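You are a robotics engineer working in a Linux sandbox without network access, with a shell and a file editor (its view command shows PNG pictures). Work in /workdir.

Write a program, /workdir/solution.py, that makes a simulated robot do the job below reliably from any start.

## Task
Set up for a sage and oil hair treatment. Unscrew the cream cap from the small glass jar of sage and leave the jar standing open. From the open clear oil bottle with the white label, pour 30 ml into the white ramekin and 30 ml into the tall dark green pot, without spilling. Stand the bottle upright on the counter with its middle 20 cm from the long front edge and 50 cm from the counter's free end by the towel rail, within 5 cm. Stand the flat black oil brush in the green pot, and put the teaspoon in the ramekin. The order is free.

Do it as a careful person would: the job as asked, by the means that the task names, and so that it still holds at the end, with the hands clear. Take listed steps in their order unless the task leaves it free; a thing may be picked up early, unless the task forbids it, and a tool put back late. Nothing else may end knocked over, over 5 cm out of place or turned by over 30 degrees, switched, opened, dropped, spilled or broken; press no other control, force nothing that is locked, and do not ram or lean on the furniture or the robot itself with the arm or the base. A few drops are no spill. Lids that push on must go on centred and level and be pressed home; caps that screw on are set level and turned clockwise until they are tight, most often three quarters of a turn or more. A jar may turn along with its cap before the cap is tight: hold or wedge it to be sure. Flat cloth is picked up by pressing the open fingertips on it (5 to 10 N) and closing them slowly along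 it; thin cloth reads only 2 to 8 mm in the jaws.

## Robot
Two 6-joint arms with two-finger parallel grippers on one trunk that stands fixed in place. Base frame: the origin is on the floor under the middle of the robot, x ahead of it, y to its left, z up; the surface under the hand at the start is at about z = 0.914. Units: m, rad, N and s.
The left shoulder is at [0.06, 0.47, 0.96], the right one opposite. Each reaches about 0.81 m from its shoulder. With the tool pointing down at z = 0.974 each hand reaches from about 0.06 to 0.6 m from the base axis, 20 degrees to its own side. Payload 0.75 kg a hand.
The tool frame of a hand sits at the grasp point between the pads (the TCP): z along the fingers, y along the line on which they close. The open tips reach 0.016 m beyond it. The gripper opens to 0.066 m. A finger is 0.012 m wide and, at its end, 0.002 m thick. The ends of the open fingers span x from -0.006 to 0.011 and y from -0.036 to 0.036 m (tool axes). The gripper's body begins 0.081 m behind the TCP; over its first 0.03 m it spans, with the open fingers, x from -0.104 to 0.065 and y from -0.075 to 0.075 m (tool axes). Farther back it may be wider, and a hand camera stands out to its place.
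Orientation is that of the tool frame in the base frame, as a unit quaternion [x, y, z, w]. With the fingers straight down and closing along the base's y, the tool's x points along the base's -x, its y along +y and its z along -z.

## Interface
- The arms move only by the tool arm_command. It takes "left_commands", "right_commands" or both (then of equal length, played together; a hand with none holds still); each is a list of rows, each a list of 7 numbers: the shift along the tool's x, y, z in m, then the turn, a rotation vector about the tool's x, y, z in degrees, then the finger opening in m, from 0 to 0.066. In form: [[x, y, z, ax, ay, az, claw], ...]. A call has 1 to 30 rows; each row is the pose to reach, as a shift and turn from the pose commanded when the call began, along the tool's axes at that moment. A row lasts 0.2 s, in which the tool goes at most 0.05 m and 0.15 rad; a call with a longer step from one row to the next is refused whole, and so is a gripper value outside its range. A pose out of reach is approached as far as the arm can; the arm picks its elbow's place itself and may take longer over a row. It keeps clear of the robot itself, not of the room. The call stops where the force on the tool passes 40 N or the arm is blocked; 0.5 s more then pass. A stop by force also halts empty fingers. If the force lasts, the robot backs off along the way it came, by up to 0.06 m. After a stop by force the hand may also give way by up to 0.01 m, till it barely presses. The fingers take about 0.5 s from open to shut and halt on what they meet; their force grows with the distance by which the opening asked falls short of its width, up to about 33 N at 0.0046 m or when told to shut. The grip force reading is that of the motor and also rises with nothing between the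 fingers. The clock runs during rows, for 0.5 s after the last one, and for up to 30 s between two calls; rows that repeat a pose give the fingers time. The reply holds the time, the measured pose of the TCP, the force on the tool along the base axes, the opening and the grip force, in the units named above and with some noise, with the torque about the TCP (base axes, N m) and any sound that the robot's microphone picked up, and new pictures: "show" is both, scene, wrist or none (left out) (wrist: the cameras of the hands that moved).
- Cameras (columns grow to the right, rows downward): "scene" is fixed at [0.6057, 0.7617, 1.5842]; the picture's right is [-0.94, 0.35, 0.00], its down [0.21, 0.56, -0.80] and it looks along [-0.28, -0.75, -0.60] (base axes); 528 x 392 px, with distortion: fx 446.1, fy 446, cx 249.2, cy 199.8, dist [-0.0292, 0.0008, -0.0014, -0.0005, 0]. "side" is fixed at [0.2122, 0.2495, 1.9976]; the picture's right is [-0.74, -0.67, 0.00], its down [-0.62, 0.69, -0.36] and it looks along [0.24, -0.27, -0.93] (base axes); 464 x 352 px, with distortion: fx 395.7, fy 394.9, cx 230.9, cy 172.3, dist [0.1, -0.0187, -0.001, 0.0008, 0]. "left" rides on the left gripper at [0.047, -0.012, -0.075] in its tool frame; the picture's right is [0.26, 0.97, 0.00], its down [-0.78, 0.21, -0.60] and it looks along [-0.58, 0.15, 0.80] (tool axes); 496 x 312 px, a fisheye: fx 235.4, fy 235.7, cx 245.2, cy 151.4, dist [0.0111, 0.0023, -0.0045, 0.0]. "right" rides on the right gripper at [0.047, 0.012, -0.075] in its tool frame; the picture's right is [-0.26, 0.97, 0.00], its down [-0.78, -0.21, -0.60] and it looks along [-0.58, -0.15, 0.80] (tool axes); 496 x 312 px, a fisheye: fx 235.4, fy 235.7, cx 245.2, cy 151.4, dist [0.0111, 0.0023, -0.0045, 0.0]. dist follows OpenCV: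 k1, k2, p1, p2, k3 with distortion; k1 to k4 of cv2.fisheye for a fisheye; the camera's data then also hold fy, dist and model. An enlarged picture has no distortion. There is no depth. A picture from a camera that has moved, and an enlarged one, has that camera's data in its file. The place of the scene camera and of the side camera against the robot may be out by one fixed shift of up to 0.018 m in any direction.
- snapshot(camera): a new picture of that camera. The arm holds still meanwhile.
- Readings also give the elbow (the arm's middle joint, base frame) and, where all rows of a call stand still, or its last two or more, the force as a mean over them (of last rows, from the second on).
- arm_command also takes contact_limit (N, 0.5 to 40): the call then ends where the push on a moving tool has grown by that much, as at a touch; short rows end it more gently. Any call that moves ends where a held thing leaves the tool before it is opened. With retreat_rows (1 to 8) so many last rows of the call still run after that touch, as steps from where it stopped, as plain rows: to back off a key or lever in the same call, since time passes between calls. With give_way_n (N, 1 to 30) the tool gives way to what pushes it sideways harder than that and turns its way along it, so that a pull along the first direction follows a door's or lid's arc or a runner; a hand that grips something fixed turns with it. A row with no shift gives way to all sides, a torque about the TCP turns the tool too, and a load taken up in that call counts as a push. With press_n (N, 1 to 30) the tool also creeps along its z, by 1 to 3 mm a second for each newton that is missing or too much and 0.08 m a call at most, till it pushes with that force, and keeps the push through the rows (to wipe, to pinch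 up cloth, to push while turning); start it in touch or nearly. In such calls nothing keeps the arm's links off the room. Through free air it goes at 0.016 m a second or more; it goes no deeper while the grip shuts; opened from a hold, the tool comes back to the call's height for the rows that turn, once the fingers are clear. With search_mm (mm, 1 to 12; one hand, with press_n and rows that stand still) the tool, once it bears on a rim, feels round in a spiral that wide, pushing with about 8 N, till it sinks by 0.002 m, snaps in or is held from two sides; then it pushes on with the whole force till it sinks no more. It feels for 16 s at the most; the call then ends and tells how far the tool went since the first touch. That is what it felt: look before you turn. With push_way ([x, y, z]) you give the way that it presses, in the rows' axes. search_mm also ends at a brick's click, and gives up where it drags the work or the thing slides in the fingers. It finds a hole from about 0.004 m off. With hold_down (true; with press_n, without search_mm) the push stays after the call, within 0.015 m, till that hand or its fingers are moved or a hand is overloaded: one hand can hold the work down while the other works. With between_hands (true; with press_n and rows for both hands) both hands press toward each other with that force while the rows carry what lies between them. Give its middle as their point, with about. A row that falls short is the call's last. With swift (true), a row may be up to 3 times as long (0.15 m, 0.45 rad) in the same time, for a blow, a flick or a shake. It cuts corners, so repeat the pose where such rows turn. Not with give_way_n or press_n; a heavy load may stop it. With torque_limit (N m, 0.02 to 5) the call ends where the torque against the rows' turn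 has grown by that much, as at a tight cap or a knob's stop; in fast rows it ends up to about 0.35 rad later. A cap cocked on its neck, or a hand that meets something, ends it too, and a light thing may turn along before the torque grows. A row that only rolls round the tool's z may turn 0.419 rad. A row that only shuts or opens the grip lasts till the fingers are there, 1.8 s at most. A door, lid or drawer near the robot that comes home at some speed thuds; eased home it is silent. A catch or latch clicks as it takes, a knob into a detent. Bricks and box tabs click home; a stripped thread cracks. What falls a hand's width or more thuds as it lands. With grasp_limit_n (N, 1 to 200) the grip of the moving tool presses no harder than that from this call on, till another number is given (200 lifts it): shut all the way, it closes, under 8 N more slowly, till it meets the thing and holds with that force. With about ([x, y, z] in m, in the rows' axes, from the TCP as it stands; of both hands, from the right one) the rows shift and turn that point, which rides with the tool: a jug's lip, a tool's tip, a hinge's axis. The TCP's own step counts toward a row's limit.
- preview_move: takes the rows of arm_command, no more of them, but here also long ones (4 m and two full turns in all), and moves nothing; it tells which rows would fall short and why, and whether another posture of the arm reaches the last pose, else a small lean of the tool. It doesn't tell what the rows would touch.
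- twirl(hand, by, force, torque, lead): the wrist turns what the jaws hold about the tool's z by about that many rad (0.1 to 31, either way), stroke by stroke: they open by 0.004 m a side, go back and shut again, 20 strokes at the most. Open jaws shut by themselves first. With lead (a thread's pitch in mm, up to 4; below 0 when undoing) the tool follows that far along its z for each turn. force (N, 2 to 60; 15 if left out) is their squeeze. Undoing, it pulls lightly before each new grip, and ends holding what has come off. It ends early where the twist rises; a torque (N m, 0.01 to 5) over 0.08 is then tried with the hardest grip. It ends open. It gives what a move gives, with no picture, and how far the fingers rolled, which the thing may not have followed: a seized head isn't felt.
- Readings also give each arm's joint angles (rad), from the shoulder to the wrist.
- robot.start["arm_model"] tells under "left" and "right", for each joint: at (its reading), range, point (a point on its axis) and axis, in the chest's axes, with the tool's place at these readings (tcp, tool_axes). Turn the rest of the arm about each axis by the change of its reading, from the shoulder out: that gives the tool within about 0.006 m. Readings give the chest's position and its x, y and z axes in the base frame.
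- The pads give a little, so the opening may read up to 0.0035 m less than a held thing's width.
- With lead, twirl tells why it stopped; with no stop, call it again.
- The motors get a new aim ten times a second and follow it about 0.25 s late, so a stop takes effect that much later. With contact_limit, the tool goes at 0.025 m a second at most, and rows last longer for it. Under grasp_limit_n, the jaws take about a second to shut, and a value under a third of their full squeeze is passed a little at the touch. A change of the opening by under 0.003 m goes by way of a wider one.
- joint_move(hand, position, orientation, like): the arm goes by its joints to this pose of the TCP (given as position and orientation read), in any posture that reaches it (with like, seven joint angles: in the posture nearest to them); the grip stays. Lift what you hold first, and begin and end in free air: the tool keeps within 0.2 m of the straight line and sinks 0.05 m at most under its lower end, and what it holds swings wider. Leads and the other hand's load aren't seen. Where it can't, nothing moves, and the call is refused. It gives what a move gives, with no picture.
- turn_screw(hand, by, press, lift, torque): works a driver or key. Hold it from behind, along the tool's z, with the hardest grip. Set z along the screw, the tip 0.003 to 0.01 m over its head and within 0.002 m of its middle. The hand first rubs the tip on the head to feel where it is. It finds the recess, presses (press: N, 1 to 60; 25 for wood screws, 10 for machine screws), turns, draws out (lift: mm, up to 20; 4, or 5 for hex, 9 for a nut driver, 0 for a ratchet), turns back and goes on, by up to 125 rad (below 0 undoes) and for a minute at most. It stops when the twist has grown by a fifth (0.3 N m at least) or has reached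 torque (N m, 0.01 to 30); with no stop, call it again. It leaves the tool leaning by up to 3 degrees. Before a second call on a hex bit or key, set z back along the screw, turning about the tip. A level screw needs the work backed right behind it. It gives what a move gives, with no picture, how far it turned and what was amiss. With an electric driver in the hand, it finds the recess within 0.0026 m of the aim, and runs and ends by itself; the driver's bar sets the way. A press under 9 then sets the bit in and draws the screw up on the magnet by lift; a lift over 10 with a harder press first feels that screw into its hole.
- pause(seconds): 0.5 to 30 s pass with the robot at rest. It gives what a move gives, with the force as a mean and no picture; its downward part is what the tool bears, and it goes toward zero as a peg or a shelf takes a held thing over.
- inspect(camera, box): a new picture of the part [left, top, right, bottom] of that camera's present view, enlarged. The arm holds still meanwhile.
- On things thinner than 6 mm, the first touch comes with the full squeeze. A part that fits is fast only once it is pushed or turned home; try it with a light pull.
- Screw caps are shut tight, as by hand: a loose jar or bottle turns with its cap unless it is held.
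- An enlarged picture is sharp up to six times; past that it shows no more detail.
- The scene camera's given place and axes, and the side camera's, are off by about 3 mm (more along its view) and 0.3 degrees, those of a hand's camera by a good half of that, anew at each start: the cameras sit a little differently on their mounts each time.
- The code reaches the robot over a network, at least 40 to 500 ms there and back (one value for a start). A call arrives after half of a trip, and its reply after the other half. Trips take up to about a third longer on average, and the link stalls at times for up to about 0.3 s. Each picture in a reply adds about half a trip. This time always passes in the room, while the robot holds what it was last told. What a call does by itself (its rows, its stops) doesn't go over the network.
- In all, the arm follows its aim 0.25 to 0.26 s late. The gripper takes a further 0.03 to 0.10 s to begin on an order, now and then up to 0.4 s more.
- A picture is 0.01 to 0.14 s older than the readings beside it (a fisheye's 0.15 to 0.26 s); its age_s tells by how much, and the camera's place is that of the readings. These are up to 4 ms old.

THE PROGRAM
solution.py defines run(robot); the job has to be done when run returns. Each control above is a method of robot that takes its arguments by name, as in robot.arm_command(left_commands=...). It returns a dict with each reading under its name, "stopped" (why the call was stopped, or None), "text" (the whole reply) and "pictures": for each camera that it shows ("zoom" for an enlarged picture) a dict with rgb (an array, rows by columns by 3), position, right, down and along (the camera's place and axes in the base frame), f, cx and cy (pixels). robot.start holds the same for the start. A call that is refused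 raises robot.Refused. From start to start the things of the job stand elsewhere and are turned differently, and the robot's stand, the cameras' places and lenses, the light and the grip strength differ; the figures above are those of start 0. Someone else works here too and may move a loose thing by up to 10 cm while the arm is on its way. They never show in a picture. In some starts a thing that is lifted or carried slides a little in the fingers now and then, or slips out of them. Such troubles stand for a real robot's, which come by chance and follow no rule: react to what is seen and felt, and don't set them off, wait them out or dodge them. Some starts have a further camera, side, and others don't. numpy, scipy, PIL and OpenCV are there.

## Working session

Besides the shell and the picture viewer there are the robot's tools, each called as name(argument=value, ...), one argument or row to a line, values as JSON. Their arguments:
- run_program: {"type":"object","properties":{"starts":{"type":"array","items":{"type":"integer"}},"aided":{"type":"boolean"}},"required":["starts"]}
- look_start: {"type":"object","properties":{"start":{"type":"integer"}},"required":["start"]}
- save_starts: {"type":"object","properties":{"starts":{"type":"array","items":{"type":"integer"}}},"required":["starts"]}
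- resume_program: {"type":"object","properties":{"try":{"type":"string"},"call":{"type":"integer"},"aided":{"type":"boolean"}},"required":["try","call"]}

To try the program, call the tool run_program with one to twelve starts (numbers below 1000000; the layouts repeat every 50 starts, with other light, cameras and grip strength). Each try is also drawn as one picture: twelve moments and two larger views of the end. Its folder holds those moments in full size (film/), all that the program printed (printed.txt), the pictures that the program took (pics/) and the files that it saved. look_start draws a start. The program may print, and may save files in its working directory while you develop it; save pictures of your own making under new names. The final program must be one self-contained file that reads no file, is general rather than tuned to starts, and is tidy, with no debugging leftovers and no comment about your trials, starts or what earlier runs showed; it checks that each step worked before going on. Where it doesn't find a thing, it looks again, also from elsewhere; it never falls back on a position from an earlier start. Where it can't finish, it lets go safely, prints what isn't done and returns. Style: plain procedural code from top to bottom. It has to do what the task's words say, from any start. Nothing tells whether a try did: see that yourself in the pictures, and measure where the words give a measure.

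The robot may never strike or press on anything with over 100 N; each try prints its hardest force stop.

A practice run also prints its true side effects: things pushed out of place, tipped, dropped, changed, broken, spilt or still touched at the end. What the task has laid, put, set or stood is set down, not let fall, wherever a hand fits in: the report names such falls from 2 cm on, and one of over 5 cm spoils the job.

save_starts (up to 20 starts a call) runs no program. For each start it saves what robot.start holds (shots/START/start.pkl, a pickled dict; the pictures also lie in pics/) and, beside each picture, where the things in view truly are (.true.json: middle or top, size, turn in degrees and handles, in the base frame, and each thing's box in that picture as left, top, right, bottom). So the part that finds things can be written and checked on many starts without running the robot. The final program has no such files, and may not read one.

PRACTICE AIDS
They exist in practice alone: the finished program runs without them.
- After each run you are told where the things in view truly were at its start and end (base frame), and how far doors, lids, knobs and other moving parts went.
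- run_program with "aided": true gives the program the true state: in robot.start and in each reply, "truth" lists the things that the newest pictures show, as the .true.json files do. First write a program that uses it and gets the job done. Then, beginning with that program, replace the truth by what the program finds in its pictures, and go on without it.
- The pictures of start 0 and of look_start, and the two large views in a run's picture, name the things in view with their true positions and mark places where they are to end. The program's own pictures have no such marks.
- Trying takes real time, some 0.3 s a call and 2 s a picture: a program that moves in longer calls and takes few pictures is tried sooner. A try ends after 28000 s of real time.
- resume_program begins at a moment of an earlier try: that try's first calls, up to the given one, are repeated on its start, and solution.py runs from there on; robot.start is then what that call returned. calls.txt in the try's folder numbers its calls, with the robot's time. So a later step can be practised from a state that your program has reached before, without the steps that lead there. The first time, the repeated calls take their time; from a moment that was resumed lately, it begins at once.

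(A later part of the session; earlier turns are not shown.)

```bash
cd /workdir && sed -n 60,85p src/d_find.py && cat src/e_oil.py src/f_look.py
```

```text
def placed_balls(name, pose):
    balls = body_balls(name)
    return np.c_[apply(pose, balls[:, :3]), balls[:, 3]]


def posts(name):
    """Upright cylinders (x, y, radius, height over the counter) that cover the thing where it is."""
    pose = S.place[name]
    if stands(name, pose):
        return [(*pose[:2, 3], ROUND[name][0][0], HEIGHT[name])]
    return [(x, y, radius, z - COUNTER + (min(radius, 0.006) if name in FLAT else radius))
            for x, y, z, radius in placed_balls(name, pose)]


def outline(name, eye):
    """Points on the thing's outline as seen from the eye, their outward normals and the colour inside them."""
    lines = []
    if name in FLAT:
        for side in (1, -1):
            corners = FLAT[name][:, :3] * [1, side, 1]
            for a, b, colour in zip(corners, corners[1:], FLAT[name][:, 3]):
                lines.append((np.linspace(a, b, int(norm(b - a) / 0.005) + 2), np.cross(UP * side, b - a), colour))
    for radius, foot, top, foot_colour, wall_colour, top_colour in ROUND.get(name, ()):
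        facing = np.arctan2(eye[1], eye[0])
        half = np.arccos(min(radius / (norm(eye[:2]) + 1e-9), 1))
        for z, colour, way in ((foot, foot_colour, -1), (top, top_colour, 1)):


# ---------------------------------------------------------------- the bottle seen from close by

WINDOW_MIDDLE, WINDOW_HALF = rad(90), rad(65)
BOTTLE_RADIUS, OIL_RADIUS = 0.0242, 0.0228
LOGO_HEIGHT, LOGO_INSIDE, LOGO_OUTSIDE = 0.0679, 0.0068, 0.0093
BOTTLE_FLOOR, LIP_RADIUS = 0.005, 0.009
BOTTLE_INSIDE = np.array([(0.098, OIL_RADIUS), (0.106, 0.0213), (0.114, 0.0173), (0.122, 0.0093), (BOTTLE_TOP, LIP_RADIUS)])
ML_PER_METRE = 1e6 * np.pi * OIL_RADIUS ** 2


def on_wall(angles, heights, radius=BOTTLE_RADIUS):
    return np.stack(np.broadcast_arrays(radius * np.cos(angles), radius * np.sin(angles), heights), -1)


def label_edges(name, eye):
    """The edges of the label, its brown band and its ring (SOLID) and the bottle's fainter sides (PALE), from the eye."""
    def covered(angle):
        return abs(wrap(angle - WINDOW_MIDDLE)) > WINDOW_HALF + 0.05

    facing, half = np.arctan2(eye[1], eye[0]), np.arccos(BOTTLE_RADIUS / norm(eye[:2]))
    heights = np.linspace(LABEL_FOOT, LABEL_TOP, 31)
    lines = [(on_wall(angle, heights), spin(2, angle)[:3, 1], SOLID)
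             for angle in WINDOW_MIDDLE + np.array([-1, 1]) * WINDOW_HALF if abs(wrap(angle - facing)) < half - 0.1]
    for angle in (facing - half, facing + half):
        lines += [(on_wall(angle, part), spin(2, angle)[:3, 0], SOLID if clear and covered(angle) else PALE)
                  for part, clear in ((heights[:5], True), (heights[4:-7], False), (heights[-8:], True))]
    for angle in facing + np.arange(0.1 - half, half - 0.15, 0.05):
        if covered(angle + 0.025):
            lines += [(on_wall(angle + np.array([0, 0.05]), z), UP, SOLID) for z in (LABEL_FOOT, BAND_FOOT, LABEL_TOP)]
    around = np.arange(16)[:, None] * np.pi / 8 + [-0.1, 0.1]
    for radius in (LOGO_INSIDE, LOGO_OUTSIDE):
        angles = WINDOW_MIDDLE + np.pi + radius * np.cos(around) / BOTTLE_RADIUS
        arcs = on_wall(angles, LOGO_HEIGHT + radius * np.sin(around))
        lines += [(arc, np.ones(3), SOLID) for arc in arcs[np.abs(wrap(angles[:, 0] - facing)) < half - 0.3]]
    return edge_points(lines, eye)


def toward_camera(picture, pose):
    """The eye in the bottle's frame, and a frame in the bottle's middle whose x points to it."""
    eye = apply(inv(pose), [picture["pose"][:3, 3]])[0]
    return eye, shift(0, 0, 0.05) @ spin(2, np.arctan2(eye[1], eye[0]))


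def find_shoulder(picture, pose):
    """The pose near this one at which the bottle's shoulder and neck show, darker than what is behind, and how clearly."""
    eye, frame = toward_camera(picture, pose)
    z = np.arange(0.087, BOTTLE_TOP, 0.002)
    radius = np.interp(z, *BOTTLE_INSIDE.T) + 0.001
    slope = np.gradient(radius, z)
    half = np.arccos(np.clip((radius - slope * (z - eye[2])) / norm(eye[:2]), -1, 1))
    sides = [on_wall(np.arctan2(eye[1], eye[0]) + side * half, z, radius) for side in (-1, 1)]
    points, normals, _ = edge_points([(side, side[1:] * [1, 1, 0], PALE) for side in sides], eye)
    moves = np.stack(combos(np.arange(-6, 7) * 0.004, np.arange(-24, 25) * 0.0015, np.arange(-2, 3) * 0.002), -1)
    poses = pose @ frame @ shift(moves) @ inv(frame)
    blue = np.log(picture["even"][..., 2] + 0.05)
    inner, outer = [sample(picture, blue, apply(poses, points + way * 0.0018 * normals))[0] for way in (-1, 1)]
    score = np.clip((outer - inner) / 0.12, -0.2, 1).mean(1) - 2 * np.abs(moves) @ [1, 0.3, 5]
    return poses[score.argmax()], score.max()


def fit_bottle(picture, pose, spread):
    """The bottle's pose in a picture from its side, and how well its edges fit.

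    The spread is for shifts toward the camera, across and up, then for turns about these three ways.
    """
    bare = dict(picture, plain=2 * picture["even"], colours=np.ones_like(picture["colours"]),
                free=np.ones_like(picture["free"]))
    for scale in (1, 0.4):
        frame = toward_camera(picture, pose)[1]
        change, quality, _ = fit("bottle", [(bare, pose)], scale * np.array(spread), frame, label_edges)
        pose = pose @ change
    return pose, quality


def fit_label(picture, pose, expected):
    """Sets the label's edges exactly on the picture's. Gives the pose, the share that fits and how far they were off."""
    spread = np.array([0.003, 0.001, 0.006, rad(0.3), rad(1.5), rad(4)])
    frame, image, first_miss = toward_camera(picture, pose)[1], np.log(picture["even"] + 0.05), None
    for reach in (0.002, 0.0014, 0.001, 0.0008, 0.0008):
        points, normals, kinds = label_edges("bottle", toward_camera(picture, pose)[0])
        points, normals = points[kinds == SOLID], normals[kinds == SOLID]
        offsets = np.linspace(-1, 1, 33) * (reach + 0.0003)
        across, seen = sample(picture, image, apply(pose, points[:, None] + offsets[:, None] * normals[:, None]))
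        slope = norm(np.gradient(across, offsets, axis=1), axis=-1) * np.exp(-(offsets / reach) ** 2) + 1e-3
        found, trust = slope ** 4 @ offsets / (slope ** 4).sum(1), np.tanh(slope.max(1) / 200) * seen.all(1)
        normals = normals @ frame[:3, :3]
        jacobian = np.c_[normals, np.cross(apply(inv(frame), points), normals)]
        drift, step = untwist(inv(expected @ frame) @ pose @ frame), np.zeros(6)
        for _ in range(4):
            weighted = jacobian.T * trust / (1 + (5 * (found - jacobian @ step) / reach) ** 2) / 0.0005 ** 2
            step = np.linalg.solve(weighted @ jacobian + np.diag(spread ** -2), weighted @ found - drift / spread ** 2)
        pose = pose @ frame @ twist(step) @ inv(frame)
        first_miss = first_miss or np.percentile(np.abs(jacobian @ step), 80)
    return pose, (trust * (np.abs(found - jacobian @ step) < 0.0003)).mean(), first_miss


def label_ink(angles, heights):
    """What ink on the label (1) and its absence (-0.3) speak for; 0 where the label leaves a gap."""
    across = np.abs(wrap(angles - WINDOW_MIDDLE - np.pi))
    ring = np.hypot(across * BOTTLE_RADIUS, heights - LOGO_HEIGHT)
    ink = ((heights > BAND_FOOT) & (heights < LABEL_TOP)) | ((ring > LOGO_INSIDE) & (ring < LOGO_OUTSIDE))
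    text = sum((across < rad(half)) & (np.abs(heights - z) < 0.0037) for half, z in ((24, 0.0523), (47, 0.04)))
    return np.where(ink, 1.0, np.where(text, 0.5, -0.3)) * (across < np.pi - WINDOW_HALF) * (heights < LABEL_TOP)


def turn_to_label(picture, pose):
    """The bottle's pose, turned about its axis so that the label's print lies where the picture shows it."""
    eye = toward_camera(picture, pose)[0]
    angles = np.arctan2(eye[1], eye[0]) + rad(np.arange(-64, 65, 2.0))
    heights = np.arange(0.028, 0.0975, 0.001)[:, None]
    green = sample(picture, np.log(picture["even"][..., 1] + 0.03), apply(pose, on_wall(angles, heights)))[0]
    dark = ramp(cv2.dilate(green, np.ones((9, 1)), anchor=(0, 8)) - green, 0.15, 0.65)
    turns = rad(np.arange(0, 360, 2.0))
    ink = label_ink(angles - turns[:, None, None], heights[5:-5])
    score = np.max([(ink * (dark[k:k + ink.shape[1]] - 0.45 * (ink > 0))).sum((1, 2)) for k in range(11)], 0)
    return pose @ spin(2, np.angle(np.exp(1j * turns[score > score.max() - 1]).mean()))


def window_angle(grip):
    """How far the gap in the label is from facing the hand's camera, for poses of the bottle in the tool frame."""
    return np.abs(wrap(np.arctan2(-grip[..., 2, 1], -grip[..., 2, 0]) - WINDOW_MIDDLE))


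def oil_level(picture, pose, low, high):
    """How high, from low to high, the oil stands in the nearly upright bottle. None if it does not show.

    The level is an edge right across the label's gap, more amber below. The far side's brown band counts less.
    """
    eye = toward_camera(picture, pose)[0]
    angles = np.arctan2(eye[1], eye[0]) + rad(np.arange(-55, 56, 1.0))
    angles = angles[np.abs(wrap(angles - WINDOW_MIDDLE)) < WINDOW_HALF - rad(5)]
    if len(angles) < 8:
        return None
    levels = np.arange(low - 0.001, high + 0.001, 0.0002)
    foot = apply(pose, on_wall(angles, 0.0, OIL_RADIUS))
    near = on_wall(angles, levels[:, None] + (pose[2, 3] - foot[:, 2]) / pose[2, 2], OIL_RADIUS)
    ray = near - eye
    far_height = near[..., 2] - 2 * ray[..., 2] * (near * ray)[..., :2].sum(-1) / (ray ** 2)[..., :2].sum(-1)
    wall = sample(picture, np.log(picture["even"] + 0.05), apply(pose, near))[0]
    colour = cv2.blur(np.dstack([3 * (wall[..., 0] - wall[..., 1]), wall[..., 1]]), (3, 3))
    step = -np.gradient(colour, axis=0)
    edge = 0.7 * np.tanh(norm(step, axis=-1) / 0.04) + 0.3 * np.tanh(step[..., 0] / 0.03)
    score = blur(edge * np.where(np.abs(far_height - LABEL_TOP) < 0.004, 0.7, 1), 2.5).mean(1)
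    best = (score + 6 * levels).argmax()
    return levels[best] if score[best] > 0.3 else None


def read_oil(hand, picture, least, most):
    """Reads how many millilitres are left in the held bottle. What is gone counts for the vessel being filled."""
    pose = tool_pose(hand) @ S.held[hand][1]
    level = oil_level(picture, pose, *(BOTTLE_FLOOR + np.array([least, most]) / ML_PER_METRE))
    turned = not S.filling and (inv(pose) @ turn_to_label(picture, pose))[0, 0] < 0.7
    if level is None or fit_label(picture, pose, pose)[1] < (0.92 if turned else 0.65):
        raise GiveUp("the oil's level does not show")
    left = (level - BOTTLE_FLOOR) * ML_PER_METRE
    if S.filling:
        S.poured[S.filling] += S.oil - left
    S.oil, S.filling = left, None


def outflow(tilt, seconds):
    """The millilitres that run out in this time. The flow goes with the square of what stands above the lip."""
    z = np.arange(BOTTLE_FLOOR, BOTTLE_TOP, 0.0005)
    radius, tilt = np.interp(z, *BOTTLE_INSIDE.T), np.asarray(tilt)[..., None]
    fill = np.clip((((BOTTLE_TOP - z) * np.cos(tilt) + 0.0017) / np.sin(tilt) - LIP_RADIUS) / radius, -1, 1)
    kept = 1e6 * 0.0005 * (radius ** 2 * (np.arcsin(fill) + fill * np.sqrt(1 - fill ** 2) + np.pi / 2)).sum(-1)
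    excess = np.maximum(S.oil - kept, 0)
    return excess - excess / (1 + 0.0174 * (seconds + 1.25) * excess)


def tilt_for(amount):
    """The tilt, as the arm reads it, at which this many millilitres run out in the usual time."""
    tilts = rad(np.arange(60, 115, 0.1))
    return np.interp(amount, outflow(tilts, 2.0), tilts) - S.tilt_error


# ---------------------------------------------------------------- keeping track of the things

THINGS = ("pot", "ramekin", "jar", "bottle", "brush", "spoon")
OUTWARD = {"left": 1, "right": -1}
BRISTLES_START, BRUSH_END = 0.075, 0.1

# Where a hand's camera overlooks the counter: x, y (outward), z, heading from straight out of the shoulder, pitch, roll.
LOOKOUTS = ((0.33, 0.22, 1.12, 0, 90, 0), (0.43, 0.22, 1.12, 0, 78, 90), (0.42, 0.12, 1.12, 0, 65, 0),
            (0.48, 0.08, 1.16, -30, 30, -90), (0.45, 0.16, 1.16, 30, 30, 90), (0.4, 0.16, 1.16, 0, 45, 150))


def heading(hand, point):
    return np.arctan2(point[..., 1] - SHOULDER[hand][1], point[..., 0] - SHOULDER[hand][0])


def overlook(hand):
    """Pictures of the counter from the hand's camera."""
    pictures, side = [], OUTWARD[hand]
    for x, y, z, yaw, pitch, roll in LOOKOUTS:
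        point = np.array([x, side * y, z])
        options = postures(hand, shift(point) @ aim(heading(hand, point) + side * rad(yaw), rad(pitch), -side * rad(roll)))
        if np.isfinite(strain(options).min()):
            travel(hand, options[strain(options).argmin()], tolerance=0.05)
            pictures.append(hand_picture(hand))
    park(hand)
    return pictures


def park(hand):
    if np.abs(joints(hand) - READY).max() > rad(8):
        travel(hand, READY, OPEN, tolerance=0.05)


def survey():
    """Maps the counter, calibrates both arms on the map and finds the things."""
    S.fixed = {camera: prepare(dict(picture, camera=camera, pose=camera_pose(picture)))
               for camera, picture in S.robot.start["pictures"].items() if camera not in HANDS}
    main = "side" if "side" in S.fixed else "scene"
    find_counter(list(S.fixed.values()))
    tiles = [fixed_picture(main, [(x + dx, y + dy, COUNTER) for dx in (-0.13, 0.13) for dy in (-0.17, 0.17)])
             for x in (0.37, 0.62) for y in (-0.42, -0.1, 0.22)]
    tiles = [tile for tile in tiles if tile] + [S.fixed[main]]
    build_map(tiles)
    for camera, picture in S.fixed.items():
        pose = picture["pose"]
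        if camera != main and register(picture)[0] < 0.6:
            picture["pose"] = pose
    views = [picture for hand in HANDS for picture in overlook(hand)]
    if min(len(S.sightings[hand]) for hand in HANDS) < 3:
        raise GiveUp("the hand cameras cannot find their place on the counter")
    place_map(tiles[:-1] + list(S.fixed.values()) + views)
    find_counter(list(S.fixed.values()) + views)
    sharpen_counter(list(S.fixed.values()) + views)
    pictures = [fixed_picture(camera) for camera in S.fixed] + [view for view in views if view["pose"][2, 2] < -0.6]
    for name in THINGS:
        pose = find(name, pictures)
        if pose is not None:
            S.place[name] = pose
    build_map(tiles)


def track(name, pictures):
    """Finds the thing at or near its last place. Tells whether it is found or merely hidden."""
    known = S.place[name]
    pose, quality, share = refit(name, pictures, known)
    hidden = share < 0.15
    if hidden or quality < CLEAR[name] + 0.15:
        elsewhere = find(name, pictures, known, 0.1 + (CLEAR[name] if hidden else quality))
        if elsewhere is None and (hidden or quality < CLEAR[name]):
            return hidden or quality > CLEAR[name] - 0.1
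        pose = pose if elsewhere is None else elsewhere
    if stands(name, pose) and stands(name, known):
        pose[:3, :3] = known[:3, :3]
    S.label_known &= name != "bottle" or norm(pose[:3, 3] - known[:3, 3]) < 0.015
    S.place[name] = pose
    return True


def lose(name):
    S.lost[name] = S.place.pop(name)
    raise GiveUp(f"the {name} is no longer where it was")


def check_place(name, pictures=()):
    """Measures the thing's place anew, in close-ups and in these pictures."""
    if not track(name, close_ups(S.place[name]) + list(pictures)):
        lose(name)


def look_over():
    """Checks with the fixed cameras that the things which they can see have not been moved."""
    pictures = [fixed_picture(camera) for camera in S.fixed]
    for name in sorted(set(S.place) - S.stowed):
        known = S.place[name]
        pose, quality, share = refit(name, pictures, known)
        if share > 0.5 and (quality < CLEAR[name] + 0.1 or norm(pose[:3, 3] - known[:3, 3]) > 0.01):
            track(name, close_ups(S.place[name]))
            if norm(S.place[name][:3, 3] - known[:3, 3]) < (0.03 if name == "bottle" else 0.012):
                S.place[name] = known


def close_ups(pose):
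    """Enlarged pictures of the fixed cameras round this place."""
    corners = apply(shift(pose[:3, 3]), np.array(combos([-0.12, 0.12], [-0.12, 0.12], [0, 0.1])).T)
    return [picture for picture in (fixed_picture(camera, corners) for camera in S.fixed) if picture]


def look_down_on(pose):
    """A picture of this place from a free hand, in a list that is empty if no hand gets there."""
    turn, pitch, height = combos(rad([0, -30, 30]), rad([90, 75, 60, 45]), [0.25, 0.29])
    options = []
    for hand in set(HANDS) - set(S.held):
        poses = shift(*pose[:2, 3], COUNTER) @ aim(heading(hand, pose[:3, 3]) + turn, pitch) @ shift(0, 0, -height / np.sin(pitch))
        cost, q = rate(hand, poses[:, None], OPEN)
        cost += height / np.sin(pitch) / 0.05
        options.append((cost.min(), hand, q[cost.argmin(), 0]))
    cost, hand, q = min(options, default=(np.inf, None, None))
    if np.isinf(cost):
        return []
    travel(hand, q, OPEN, tolerance=0.05)
    picture = hand_picture(hand)
    park(hand)
    return [picture]


def search(name):
    """Looks for a thing spot by spot, from the fixed cameras and from the hands. Tells whether it is found."""
    near = S.lost.get(name)
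    spots = [shift(S.edge + 0.14, S.end - y, COUNTER) for y in (0.55, 0.35, 0.15, 0.75)]
    if near is not None:
        spots = [shift(*near[:2, 3], COUNTER)] + sorted(spots, key=lambda spot: norm(spot[:2, 3] - near[:2, 3]))
    pictures = [fixed_picture(camera) for camera in S.fixed]
    for spot in spots:
        for look in (close_ups, look_down_on):
            pictures += look(spot)
            pose = find(name, pictures, near if spot is spots[0] else None)
            if pose is not None:
                S.place[name] = pose
                S.label_known &= name != "bottle"
                return True
    return False


def need(*names):
    for name in names:
        if name not in S.place and not search(name):
            raise GiveUp(f"the {name} cannot be found")


def look_at(name, hand):
    """Measures the place of the thing in front of the hand anew."""
    picture = hand_picture(hand)
    if name == "bottle":
        if not see_bottle(picture):
            check_place(name)
            if not see_bottle(picture, 0.1):
                lose(name)
        return
    pose, quality, share = refit(name, [picture], S.place[name])
    if quality > CLEAR[name] + 0.15 and share > 0.3:
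        S.place[name] = pose
    else:
        check_place(name, [picture])


def see_bottle(picture, credit=0.0):
    """Measures the standing bottle and its label in a picture from its side. Tells whether it is there.

    A fit that agrees with the known place may be poorer by the credit.
    """
    spread = [0.004, 0.001, 0.002, 0, 0, rad(5)]
    rough, outline_shows = find_shoulder(picture, S.place["bottle"])
    pose = turn_to_label(picture, fit_bottle(picture, turn_to_label(picture, rough), spread)[0])
    starts = [pose] + [shift(rough[:3, 3] - pose[:3, 3] + z * UP) @ pose for z in (-0.003, 0.003)]
    pose, quality = max((fit_bottle(picture, start, spread) for start in starts), key=lambda pair: pair[1])
    if quality + credit * (norm((pose - S.place["bottle"])[:2, 3]) < 0.01) < max(0.83, 1.55 - outline_shows):
        return False
    pose[2, 3] = COUNTER
    S.place["bottle"], S.label_known = pose, True
    return True


def sight_cost(grips):
    """How badly the hand's camera sees the bristles, for poses of the brush in the tool frame."""
    ray = apply(grips, [(BRUSH_END, 0, 0.005)])[..., 0, :] - HAND_CAMERA
    return np.interp(np.degrees(np.arctan2(-ray[..., 0], ray[..., 2])), [0, 52, 56, 62, 72, 75, 80], [30, 12, 2, 0, 0, 12, 30])


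def see_bristles(hand, picture):
    """Finds how the held brush has swung and slid, by the step from its dark head to its pale bristles.

    Tells whether they show.
    """
    def at(image, x, y):
        return sample(picture, image, apply(tool_pose(hand) @ grips, np.c_[x, open_side * y, np.full(len(x), 0.005)]))[0]

    grip, light = S.held[hand][1], np.log(picture["even"][..., 1] + 0.03)
    open_side = -np.sign((inv(grip) @ picture["mount"])[1, 3])
    swing, skew, slide = combos(rad(np.arange(-30, 60, 0.5)), rad(np.arange(-2, 2.1, 0.5)), np.arange(-4, 5) * 0.003)
    grips = PADS @ spin(1, swing) @ spin(2, skew) @ inv(PADS) @ grip @ shift(slide, 0, 0)
    x, y = combos([0.003, 0.01, 0.018], np.linspace(0, 0.014, 5))
    colour = at(picture["colours"], BRISTLES_START + x, y)
    step = np.clip((at(light, BRISTLES_START + x, y) - at(light, BRISTLES_START - x, y)) / 0.7, -1, 1)
    clearness = (step * colour[..., SOLID] * (1 - colour[..., GREEN])).mean(1)
    x, y = np.array([(0.01, 0.0055), (0.03, 0.0055), (0.05, 0.018), (0.06, 0.018), (0.07, 0.018), (0.09, 0.018)]).T
    side = np.tanh(np.abs(at(light, x, y + 0.0015) - at(light, x, y - 0.0015)) / 0.5).mean(1)
    best = (clearness + 0.3 * side - 0.02 * ((slide / 0.005) ** 2 + (skew / rad(1.5)) ** 2) - 0.15 * np.abs(swing)).argmax()
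    if clearness[best] > 0.6:
        S.held[hand] = ("brush", grips[best])
    return clearness[best] > 0.6


def see_held_bottle(picture, expected):
    """The pose of the bottle in the picture of the hand that holds it, where it may have slid down, and how well it fits."""
    pose, quality, miss = fit_label(picture, expected, expected)
    if quality > 0.8 and miss < 0.0003:
        return expected, quality
    quality += 0.02
    for slide in (0, 0.02, 0.04):
        if slide == 0 or quality < 0.85:
            slid = expected @ shift(0, 0, -slide)
            rough = fit_bottle(picture, slid, [0.003, 0.001, 0.007, rad(0.3), rad(2.5), rad(4)])[0]
            fine, share, _ = fit_label(picture, rough, slid)
            if share - 3 * slide > quality:
                pose, quality = fine, share - 3 * slide
    closer, share, _ = fit_label(picture, pose, pose)
    return closer if share > quality + 0.02 else pose, quality


def look_in_hand(hand):
    """Measures how the held thing sits in the fingers."""
    check_grip(hand)
    picture = hand_picture(hand)
    name, grip = S.held[hand]
    tool = tool_pose(hand)
    pose, quality = tool @ grip, 0
    if name == "bottle" and by_neck(grip):
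        views = [(view, pose) for view in close_ups(pose)]
        change, quality, _ = fit(name, views, np.array([0.003, 0.002, 0.007, rad(2), rad(10), 0]), inv(grip) @ PADS)
        pose, quality = pose @ change, quality + 0.15
    elif name == "bottle":
        pose, quality = see_held_bottle(picture, pose)
    elif name == "spoon":
        spread = np.array([0.004, 0.0015, 0.001, 0, rad(4), rad(0.7)])
        change, quality, _ = fit(name, [(picture, pose)], spread, inv(grip) @ PADS, stay=0.1)
        pose = pose @ change
    elif name == "brush" and sight_cost(grip) < 20:
        see_bristles(hand, picture)
    if quality > 0.65:
        S.held[hand] = (name, inv(tool) @ pose)
    return picture
```

```bash
cd /workdir && sed -n 1,300p src/g_task.py
```

```text
# ---------------------------------------------------------------- picking up and putting down

OPENING = {"bottle": OPEN, "jar": OPEN, "open jar": OPEN, "cap": OPEN, "brush": 0.034, "spoon": 0.03}
BACK_OFF = shift(0, 0, np.array([-0.07, -0.035, 0.0]))
CIRCLE = np.arange(24) * np.pi / 12


def handle_grasps(places):
    """Tool poses, in a flat thing's frame, with the fingertips on the counter at these places along its handle."""
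    x, yaw, lean = combos(places, [0, np.pi], rad(np.arange(-48, 49, 12)))
    poses = shift(x, 0, 0.006 * np.abs(np.sin(lean)) - 0.001) @ aim(yaw, np.pi / 2 + lean) @ shift(0, 0, -0.016)
    return poses, 40 * np.abs(x - places[0]) + 0.3 * yaw + 2.5 * lean ** 2


# For each thing: tool poses in its frame, and their costs.
GRASPS = {
    "bottle": (np.r_[shift(0, 0, 0.05) @ aim(np.arange(36) * np.pi / 18, rad(22)) @ shift(0, 0, 0.006),
                     shift(0, 0, 0.078) @ aim(CIRCLE, rad(45)) @ shift(0, 0, 0.003)], np.repeat([0, 4], [36, 24])),
    "jar": (shift(0, 0, 0.093) @ aim(*combos(CIRCLE, rad([80, 65, 50]))), 0),
    "open jar": (shift(0, 0, 0.078) @ aim(*combos(CIRCLE, rad([80, 65, 50]))), 0),
    "spoon": handle_grasps((-0.04, -0.054, -0.02, 0.005)),
    "brush": handle_grasps((-0.04, -0.06, -0.085, -0.005, 0.03)),
}


def reach(hand, plan, look, claw=None):
    """Goes to the start of the plan's cheapest option and looks, until what it sees leaves that option the best."""
    look_over()
    for looks in range(8):
        cost, q = plan()
        miss = np.nan_to_num(inv(tool_pose(hand)) @ tool_pose(hand, q[:, 0]) - np.eye(4), nan=1)
        here = (norm(miss[:, :3, 3], axis=1) < 0.018) & (norm(miss[:, :3, :3], axis=(1, 2)) < 0.2) & (looks > 0)
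        best = (cost - 1.5 * looks * here).argmin()
        if np.isinf(cost[best]):
            raise GiveUp(f"the {hand} hand has no room or reach")
        if here[best]:
            return best, q[best]
        travel(hand, q[best, 0], claw)
        look()
    raise GiveUp("the things keep moving")


def rate_grasps(hand, name, poses, grasps, way_in=BACK_OFF):
    """The cost of each grasp (last axis) of the thing at each of the poses, and the postures."""
    tools = poses[..., None, :, :] @ grasps
    runs = np.concatenate([tools.reshape(-1, 1, 4, 4) @ way_in, shift(0, 0, 0.03) @ tools.reshape(-1, 1, 4, 4)], 1)
    cost, q = rate(hand, runs, OPENING[name], None, (name, "counter"))
    return cost.reshape(tools.shape[:-2]), q


def grasp(hand, name, grasps, extra=lambda: 0, way_in=BACK_OFF):
    """Shuts the fingers on the thing with the best of the grasps. Gives the thing's pose in the tool frame."""
    def plan():
        cost, q = rate_grasps(hand, name, S.place[name], grasps, way_in)
        return cost + extra(), q

    best, _ = reach(hand, plan, lambda: look_at(name, hand), OPENING[name])
    target = S.place[name] @ grasps[best]
    glide(hand, target @ way_in[0], tolerance=0.005)
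    glide(hand, target @ shift(0, 0, -0.018 if name in FLAT else -0.04))
    look_at(name, hand)
    moved = (S.place[name] @ grasps[best] - target)[:3, 3]
    if norm(moved) > 0.012:
        raise GiveUp(f"the {name} has been moved")
    target = shift(moved) @ target
    if name in FLAT:
        touch_down(hand, target)
    else:
        glide(hand, target @ shift(0, 0, -0.03), rounds=2)
        glide(hand, target, step=0.004, tolerance=0.003, rounds=1)
    short = (inv(tool_pose(hand)) @ target)[:3, 3] * [1, 0, 1]
    if not 0.5 * WIDTH[name] < fingers(hand, 0) < WIDTH[name] + 0.006:
        raise GiveUp(f"the fingers missed the {name}")
    return shift(short) @ inv(target) @ S.place[name]


def lift(hand):
    glide(hand, shift(0, 0, 0.03) @ tool_pose(hand), step=0.005, tolerance=0.005)
    look_in_hand(hand)


def pick(hand, name, suits=lambda grips: 0):
    """Picks the thing up and lifts it a little. suits gives the cost of going on with each pose in the tool frame."""
    grasps, awkward = GRASPS[name]
    S.held[hand] = (name, grasp(hand, name, grasps, lambda: awkward + suits(inv(grasps))))
    S.origin.setdefault(name, S.place.pop(name))
    lift(hand)


def pick_cost(hand, name, poses, suits=lambda grips: 0):
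    grasps, awkward = GRASPS[name]
    extra = awkward + suits(inv(grasps)) + np.zeros(len(grasps))
    usable = extra < 20
    return (rate_grasps(hand, name, poses, grasps[usable])[0] + extra[usable]).min(-1, initial=np.inf)


def rate_put(hand, load, targets, rise=0.03, touch=("counter",)):
    """The cost of lowering the load to each target from above and of drawing the open hand back."""
    tools = (targets @ inv(load[1]))[:, None]
    cost, q = rate_postures(hand, shift(0, 0, np.array([rise, rise / 2, 0])) @ tools, WIDTH[load[0]], load, touch)
    usable = np.isfinite(cost).any(0)
    cost[:, usable] += rate_postures(hand, tools[usable] @ BACK_OFF[::-1], OPENING[load[0]], None, touch)[0]
    return cheaper(cost / 2, q)


def hover(hand, options, rise=0.03, into=None):
    """Brings the load over the best of the targets that options() gives with their costs. Gives the tool's pose for it."""
    def plan():
        targets, extra = options()
        cost, q = rate_put(hand, S.held[hand], targets, rise, ("counter", into))
        return cost + extra, q

    def look():
        picture = look_in_hand(hand)
        if into is None:
            look_over()
        else:
            check_place(into, [picture])

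    best, _ = reach(hand, plan, look)
    target = options()[0][best] @ inv(S.held[hand][1])
    glide(hand, shift(0, 0, rise) @ target)
    return target


def let_go(hand, claw):
    """Opens the fingers and draws them straight back, as far as the arm allows."""
    fingers(hand, claw)
    for distance in (0.07, 0.05, 0.03):
        pose = tool_pose(hand) @ shift(0, 0, -distance)
        if within_limits(nearest(postures(hand, pose), joints(hand)), rad(1)):
            glide(hand, pose, tolerance=0.01)
            return


def release(hand):
    name, grip = S.held.pop(hand)
    pose = tool_pose(hand) @ grip
    if name in ROUND:
        pose = shift(*pose[:2, 3], COUNTER) @ spin(2, np.arctan2(pose[1, 0], pose[0, 0]))
    S.place[name] = pose
    let_go(hand, OPENING[name])


def put_down(hand, options):
    touch_down(hand, hover(hand, options))
    release(hand)


def standing_on(spots):
    """Poses of a thing on each of the spots, turned every way."""
    return (shift(spots)[:, None] @ spin(2, CIRCLE)).reshape(-1, 4, 4)


def set_aside(hand, taker=None, suits=lambda grips: 0):
    """Sets the held thing down on a free spot close by; with a taker, so that this hand can pick it up well."""
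    name = S.held[hand][0]
    x, y = combos(S.edge + np.arange(0.06, 0.26, 0.03), S.end - np.arange(0.08, 0.9, 0.03))
    spots = np.stack([x, y, np.full(len(x), COUNTER)], -1)
    spots = spots[room_clearance(spots[:, None] + 0.005 * UP, np.zeros(1), {"counter": 1}) > 0.035]
    if "jar" in S.origin:
        spots = spots[norm(spots - S.origin["jar"][:3, 3], axis=1) > 0.08]
    far = norm(spots - tool_pose(hand)[:3, 3], axis=1)
    for user in {hand, taker or hand}:
        far += 10 * np.maximum(0, norm(spots - SHOULDER[user], axis=1) - (0.55 if name in FLAT else 0.66))
    found, costs = np.zeros((0, 4, 4)), np.zeros(0)
    for batch in np.array_split(np.argsort(far), 5):
        targets, cost = standing_on(spots[batch]), np.repeat(far[batch], len(CIRCLE))
        putting = rate_put(hand, S.held[hand], targets)[0]
        usable = (putting < 8) & (apply(targets, body_balls(name)[:, :3])[..., 0].min(1) > S.edge + 0.02)
        if taker and usable.any():
            cost[usable] += np.minimum(pick_cost(taker, name, targets[usable], suits), 30)
        found, costs = np.r_[found, targets[usable]], np.r_[costs, cost[usable]]
        if (cost + putting)[usable].min(initial=np.inf) < 3:
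            break
    best = np.argsort(costs)[:150]
    if not np.isfinite(costs).any():
        raise GiveUp(f"there is no room to set the {name} down")
    put_down(hand, lambda: (found[best], costs[best]))


def fetch(hand, name, suits=lambda grips: 0):
    """Gets the thing into this hand in a way that suits, if need be by setting it down elsewhere first."""
    for _ in range(6):
        if S.held:
            holder = next(iter(S.held))
            if holder == hand and np.min(suits(S.held[hand][1][None])) < 9:
                return
            set_aside(holder, hand, suits)
            if holder != hand:
                park(holder)
            continue
        need(name)
        cost = {taker: pick_cost(taker, name, S.place[name]) for taker in HANDS}
        if pick_cost(hand, name, S.place[name], suits) < min(cost.values()) + np.min(suits(inv(GRASPS[name][0]))) + 4:
            pick(hand, name, suits)
        else:
            pick(min(HANDS, key=lambda taker: cost[taker] + (taker != hand)), name)
    raise GiveUp(f"the {name} cannot be taken as needed")


# ---------------------------------------------------------------- the oil

PORTION, SHORTFALL = 30.0, 1.5
SPOUT = np.array([(0, 0, BOTTLE_TOP + 0.008)])


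def pouring_cost(grips):
    """The fingers should be nearly level, and their camera see the label's marks and, through its gap, the oil."""
    angle, unfit = np.degrees(window_angle(grips)), (grips[..., 2, 2] < -0.55) | by_neck(grips)
    return 30 * unfit + S.label_known * np.interp(angle, [12, 20, 32, 45, 55, 75, 85, 92, 96], [11, 6, 3, 0.6, 0, 0, 1.5, 6, 11])


def roll_for(tool, grip, tilt, side):
    """The roll of the wrist, to this side, that gives the bottle the tilt."""
    up, axis = tool[..., 2, :3], grip[:3, 2]
    along, across = up[..., :2] @ axis[:2], up[..., 1] * axis[0] - up[..., 0] * axis[1]
    swing = np.arccos(np.clip((np.cos(tilt) - up[..., 2] * axis[2]) / np.hypot(along, across), -1, 1))
    return np.arctan2(across, along) + side * swing


def pour_options(hand, name, grip, tilt):
    """Places beside the vessel from which a roll of the wrist alone brings the bottle's mouth over it.

    Each option comes in with the bottle upright (postures 0 and 1), levels the fingers (2) and rolls. The more level
    they are, the less the bottle's tilt changes if it swings between them.
    """
    turn, side, lift, back = combos(rad(np.arange(-70, 71, 10)), [-1, 1], [0.0, 0.01, 0.02, 0.03], rad([0, 6, 11, 16]))
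    vessel = S.place[name][:3, 3]
    ahead = inv(grip)[:3, 2]
    upright, level = [spin(2, heading(hand, vessel) + turn) @ spin(1, -pitch) @ spin(2, -np.arctan2(ahead[1], ahead[0]))
                      @ inv(grip) for pitch in (0 * back, back)]
    roll = roll_for(level, grip, tilt, side)
    lip = apply(level @ spin(2, roll) @ grip, SPOUT)[:, 0]
    upright[:, :3, 3] = level[:, :3, 3] = level[:, :3, 3] + vessel + np.outer(HEIGHT[name] + 0.036 + lift, UP) - lip
    runs = np.concatenate([upright[:, None] @ shift(0, 0, np.array([-0.06, 0.0])),
                           level[:, None] @ spin(2, np.outer(roll, np.linspace(0, 1.03, 7)))], 1)
    cost, q = rate(hand, runs, WIDTH["bottle"], ("bottle", grip))
    return cost + 100 * lift + 30 * level[:, 2, 2] ** 2, q


def pouring_hand(name):
    grip = inv(GRASPS["bottle"][0][0])
    cost = {hand: pour_options(hand, name, grip, rad(90))[0].min() for hand in HANDS}
    return min(HANDS, key=lambda hand: cost[hand] + 3 * (hand != next(iter(S.held), "right")))


def mouth_miss(hand, name, side):
    """How far from the vessel's middle a roll of the wrist would bring the oil down."""
    tool, grip = tool_pose(hand), S.held[hand][1]
    tipped = tool @ spin(2, roll_for(tool, grip, tilt_for(10), side)) @ grip
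    return norm((apply(tipped, SPOUT)[0] - S.place[name][:3, 3])[:2])


def tip(hand, amount, side):
    """Rolls the bottle over until about this amount has run out, and back. Gives its tilt and the time it had it."""
    start = joints(hand)[5]
    for short, speed in ((rad(9), 35), (0, 9)):
        roll_to(hand, joints(hand)[5] + roll_for(tool_pose(hand), S.held[hand][1], tilt_for(amount) - short, side), speed)
    tilt, times = np.arccos((tool_pose(hand) @ S.held[hand][1])[2, 2]), np.arange(0.5, 8, 0.1)
    seconds = times[np.abs(outflow(tilt + S.tilt_error, times) - amount).argmin()]
    call("pause", seconds=float(seconds))
    roll_to(hand, start)
    return tilt, seconds


def gauge(hand, upright, least, most):
    """Takes the tool to the pose that has the bottle upright, lets the oil come to rest and reads how much is left."""
    glide(hand, upright, tolerance=0.004)
    call("pause", seconds=2.0)
    read_oil(hand, look_in_hand(hand), least, most)


def pour_some(hand, name, amount, side, upright):
    """Pours about this amount, reads from the level how much it was and learns from that."""
    S.filling, before = name, S.oil
    tilt, seconds = tip(hand, amount, side)
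    errors = S.tilt_error + rad(np.linspace(-2, 2, 201))
    amounts = outflow(tilt + errors, seconds)
    gauge(hand, upright, before - amounts[-1] - 2, before - amounts[0] + 2)
    gone = before - S.oil
    S.tilt_error = errors[np.argmin(((amounts - gone) / (0.8 + 0.08 * gone)) ** 2 + ((errors - errors[100]) / rad(0.3)) ** 2)]


def pour(name):
    """Pours the portion in ever smaller goes."""
    def look():
        check_place(name, [look_in_hand(hand)])

    if S.poured[name] > PORTION - SHORTFALL:
        return
    need(name)
    hand = pouring_hand(name)
    fetch(hand, "bottle", pouring_cost)
    side = None
    for _ in range(16):
        missing = PORTION - S.poured[name]
        if side is None or mouth_miss(hand, name, side) > 0.008:
```

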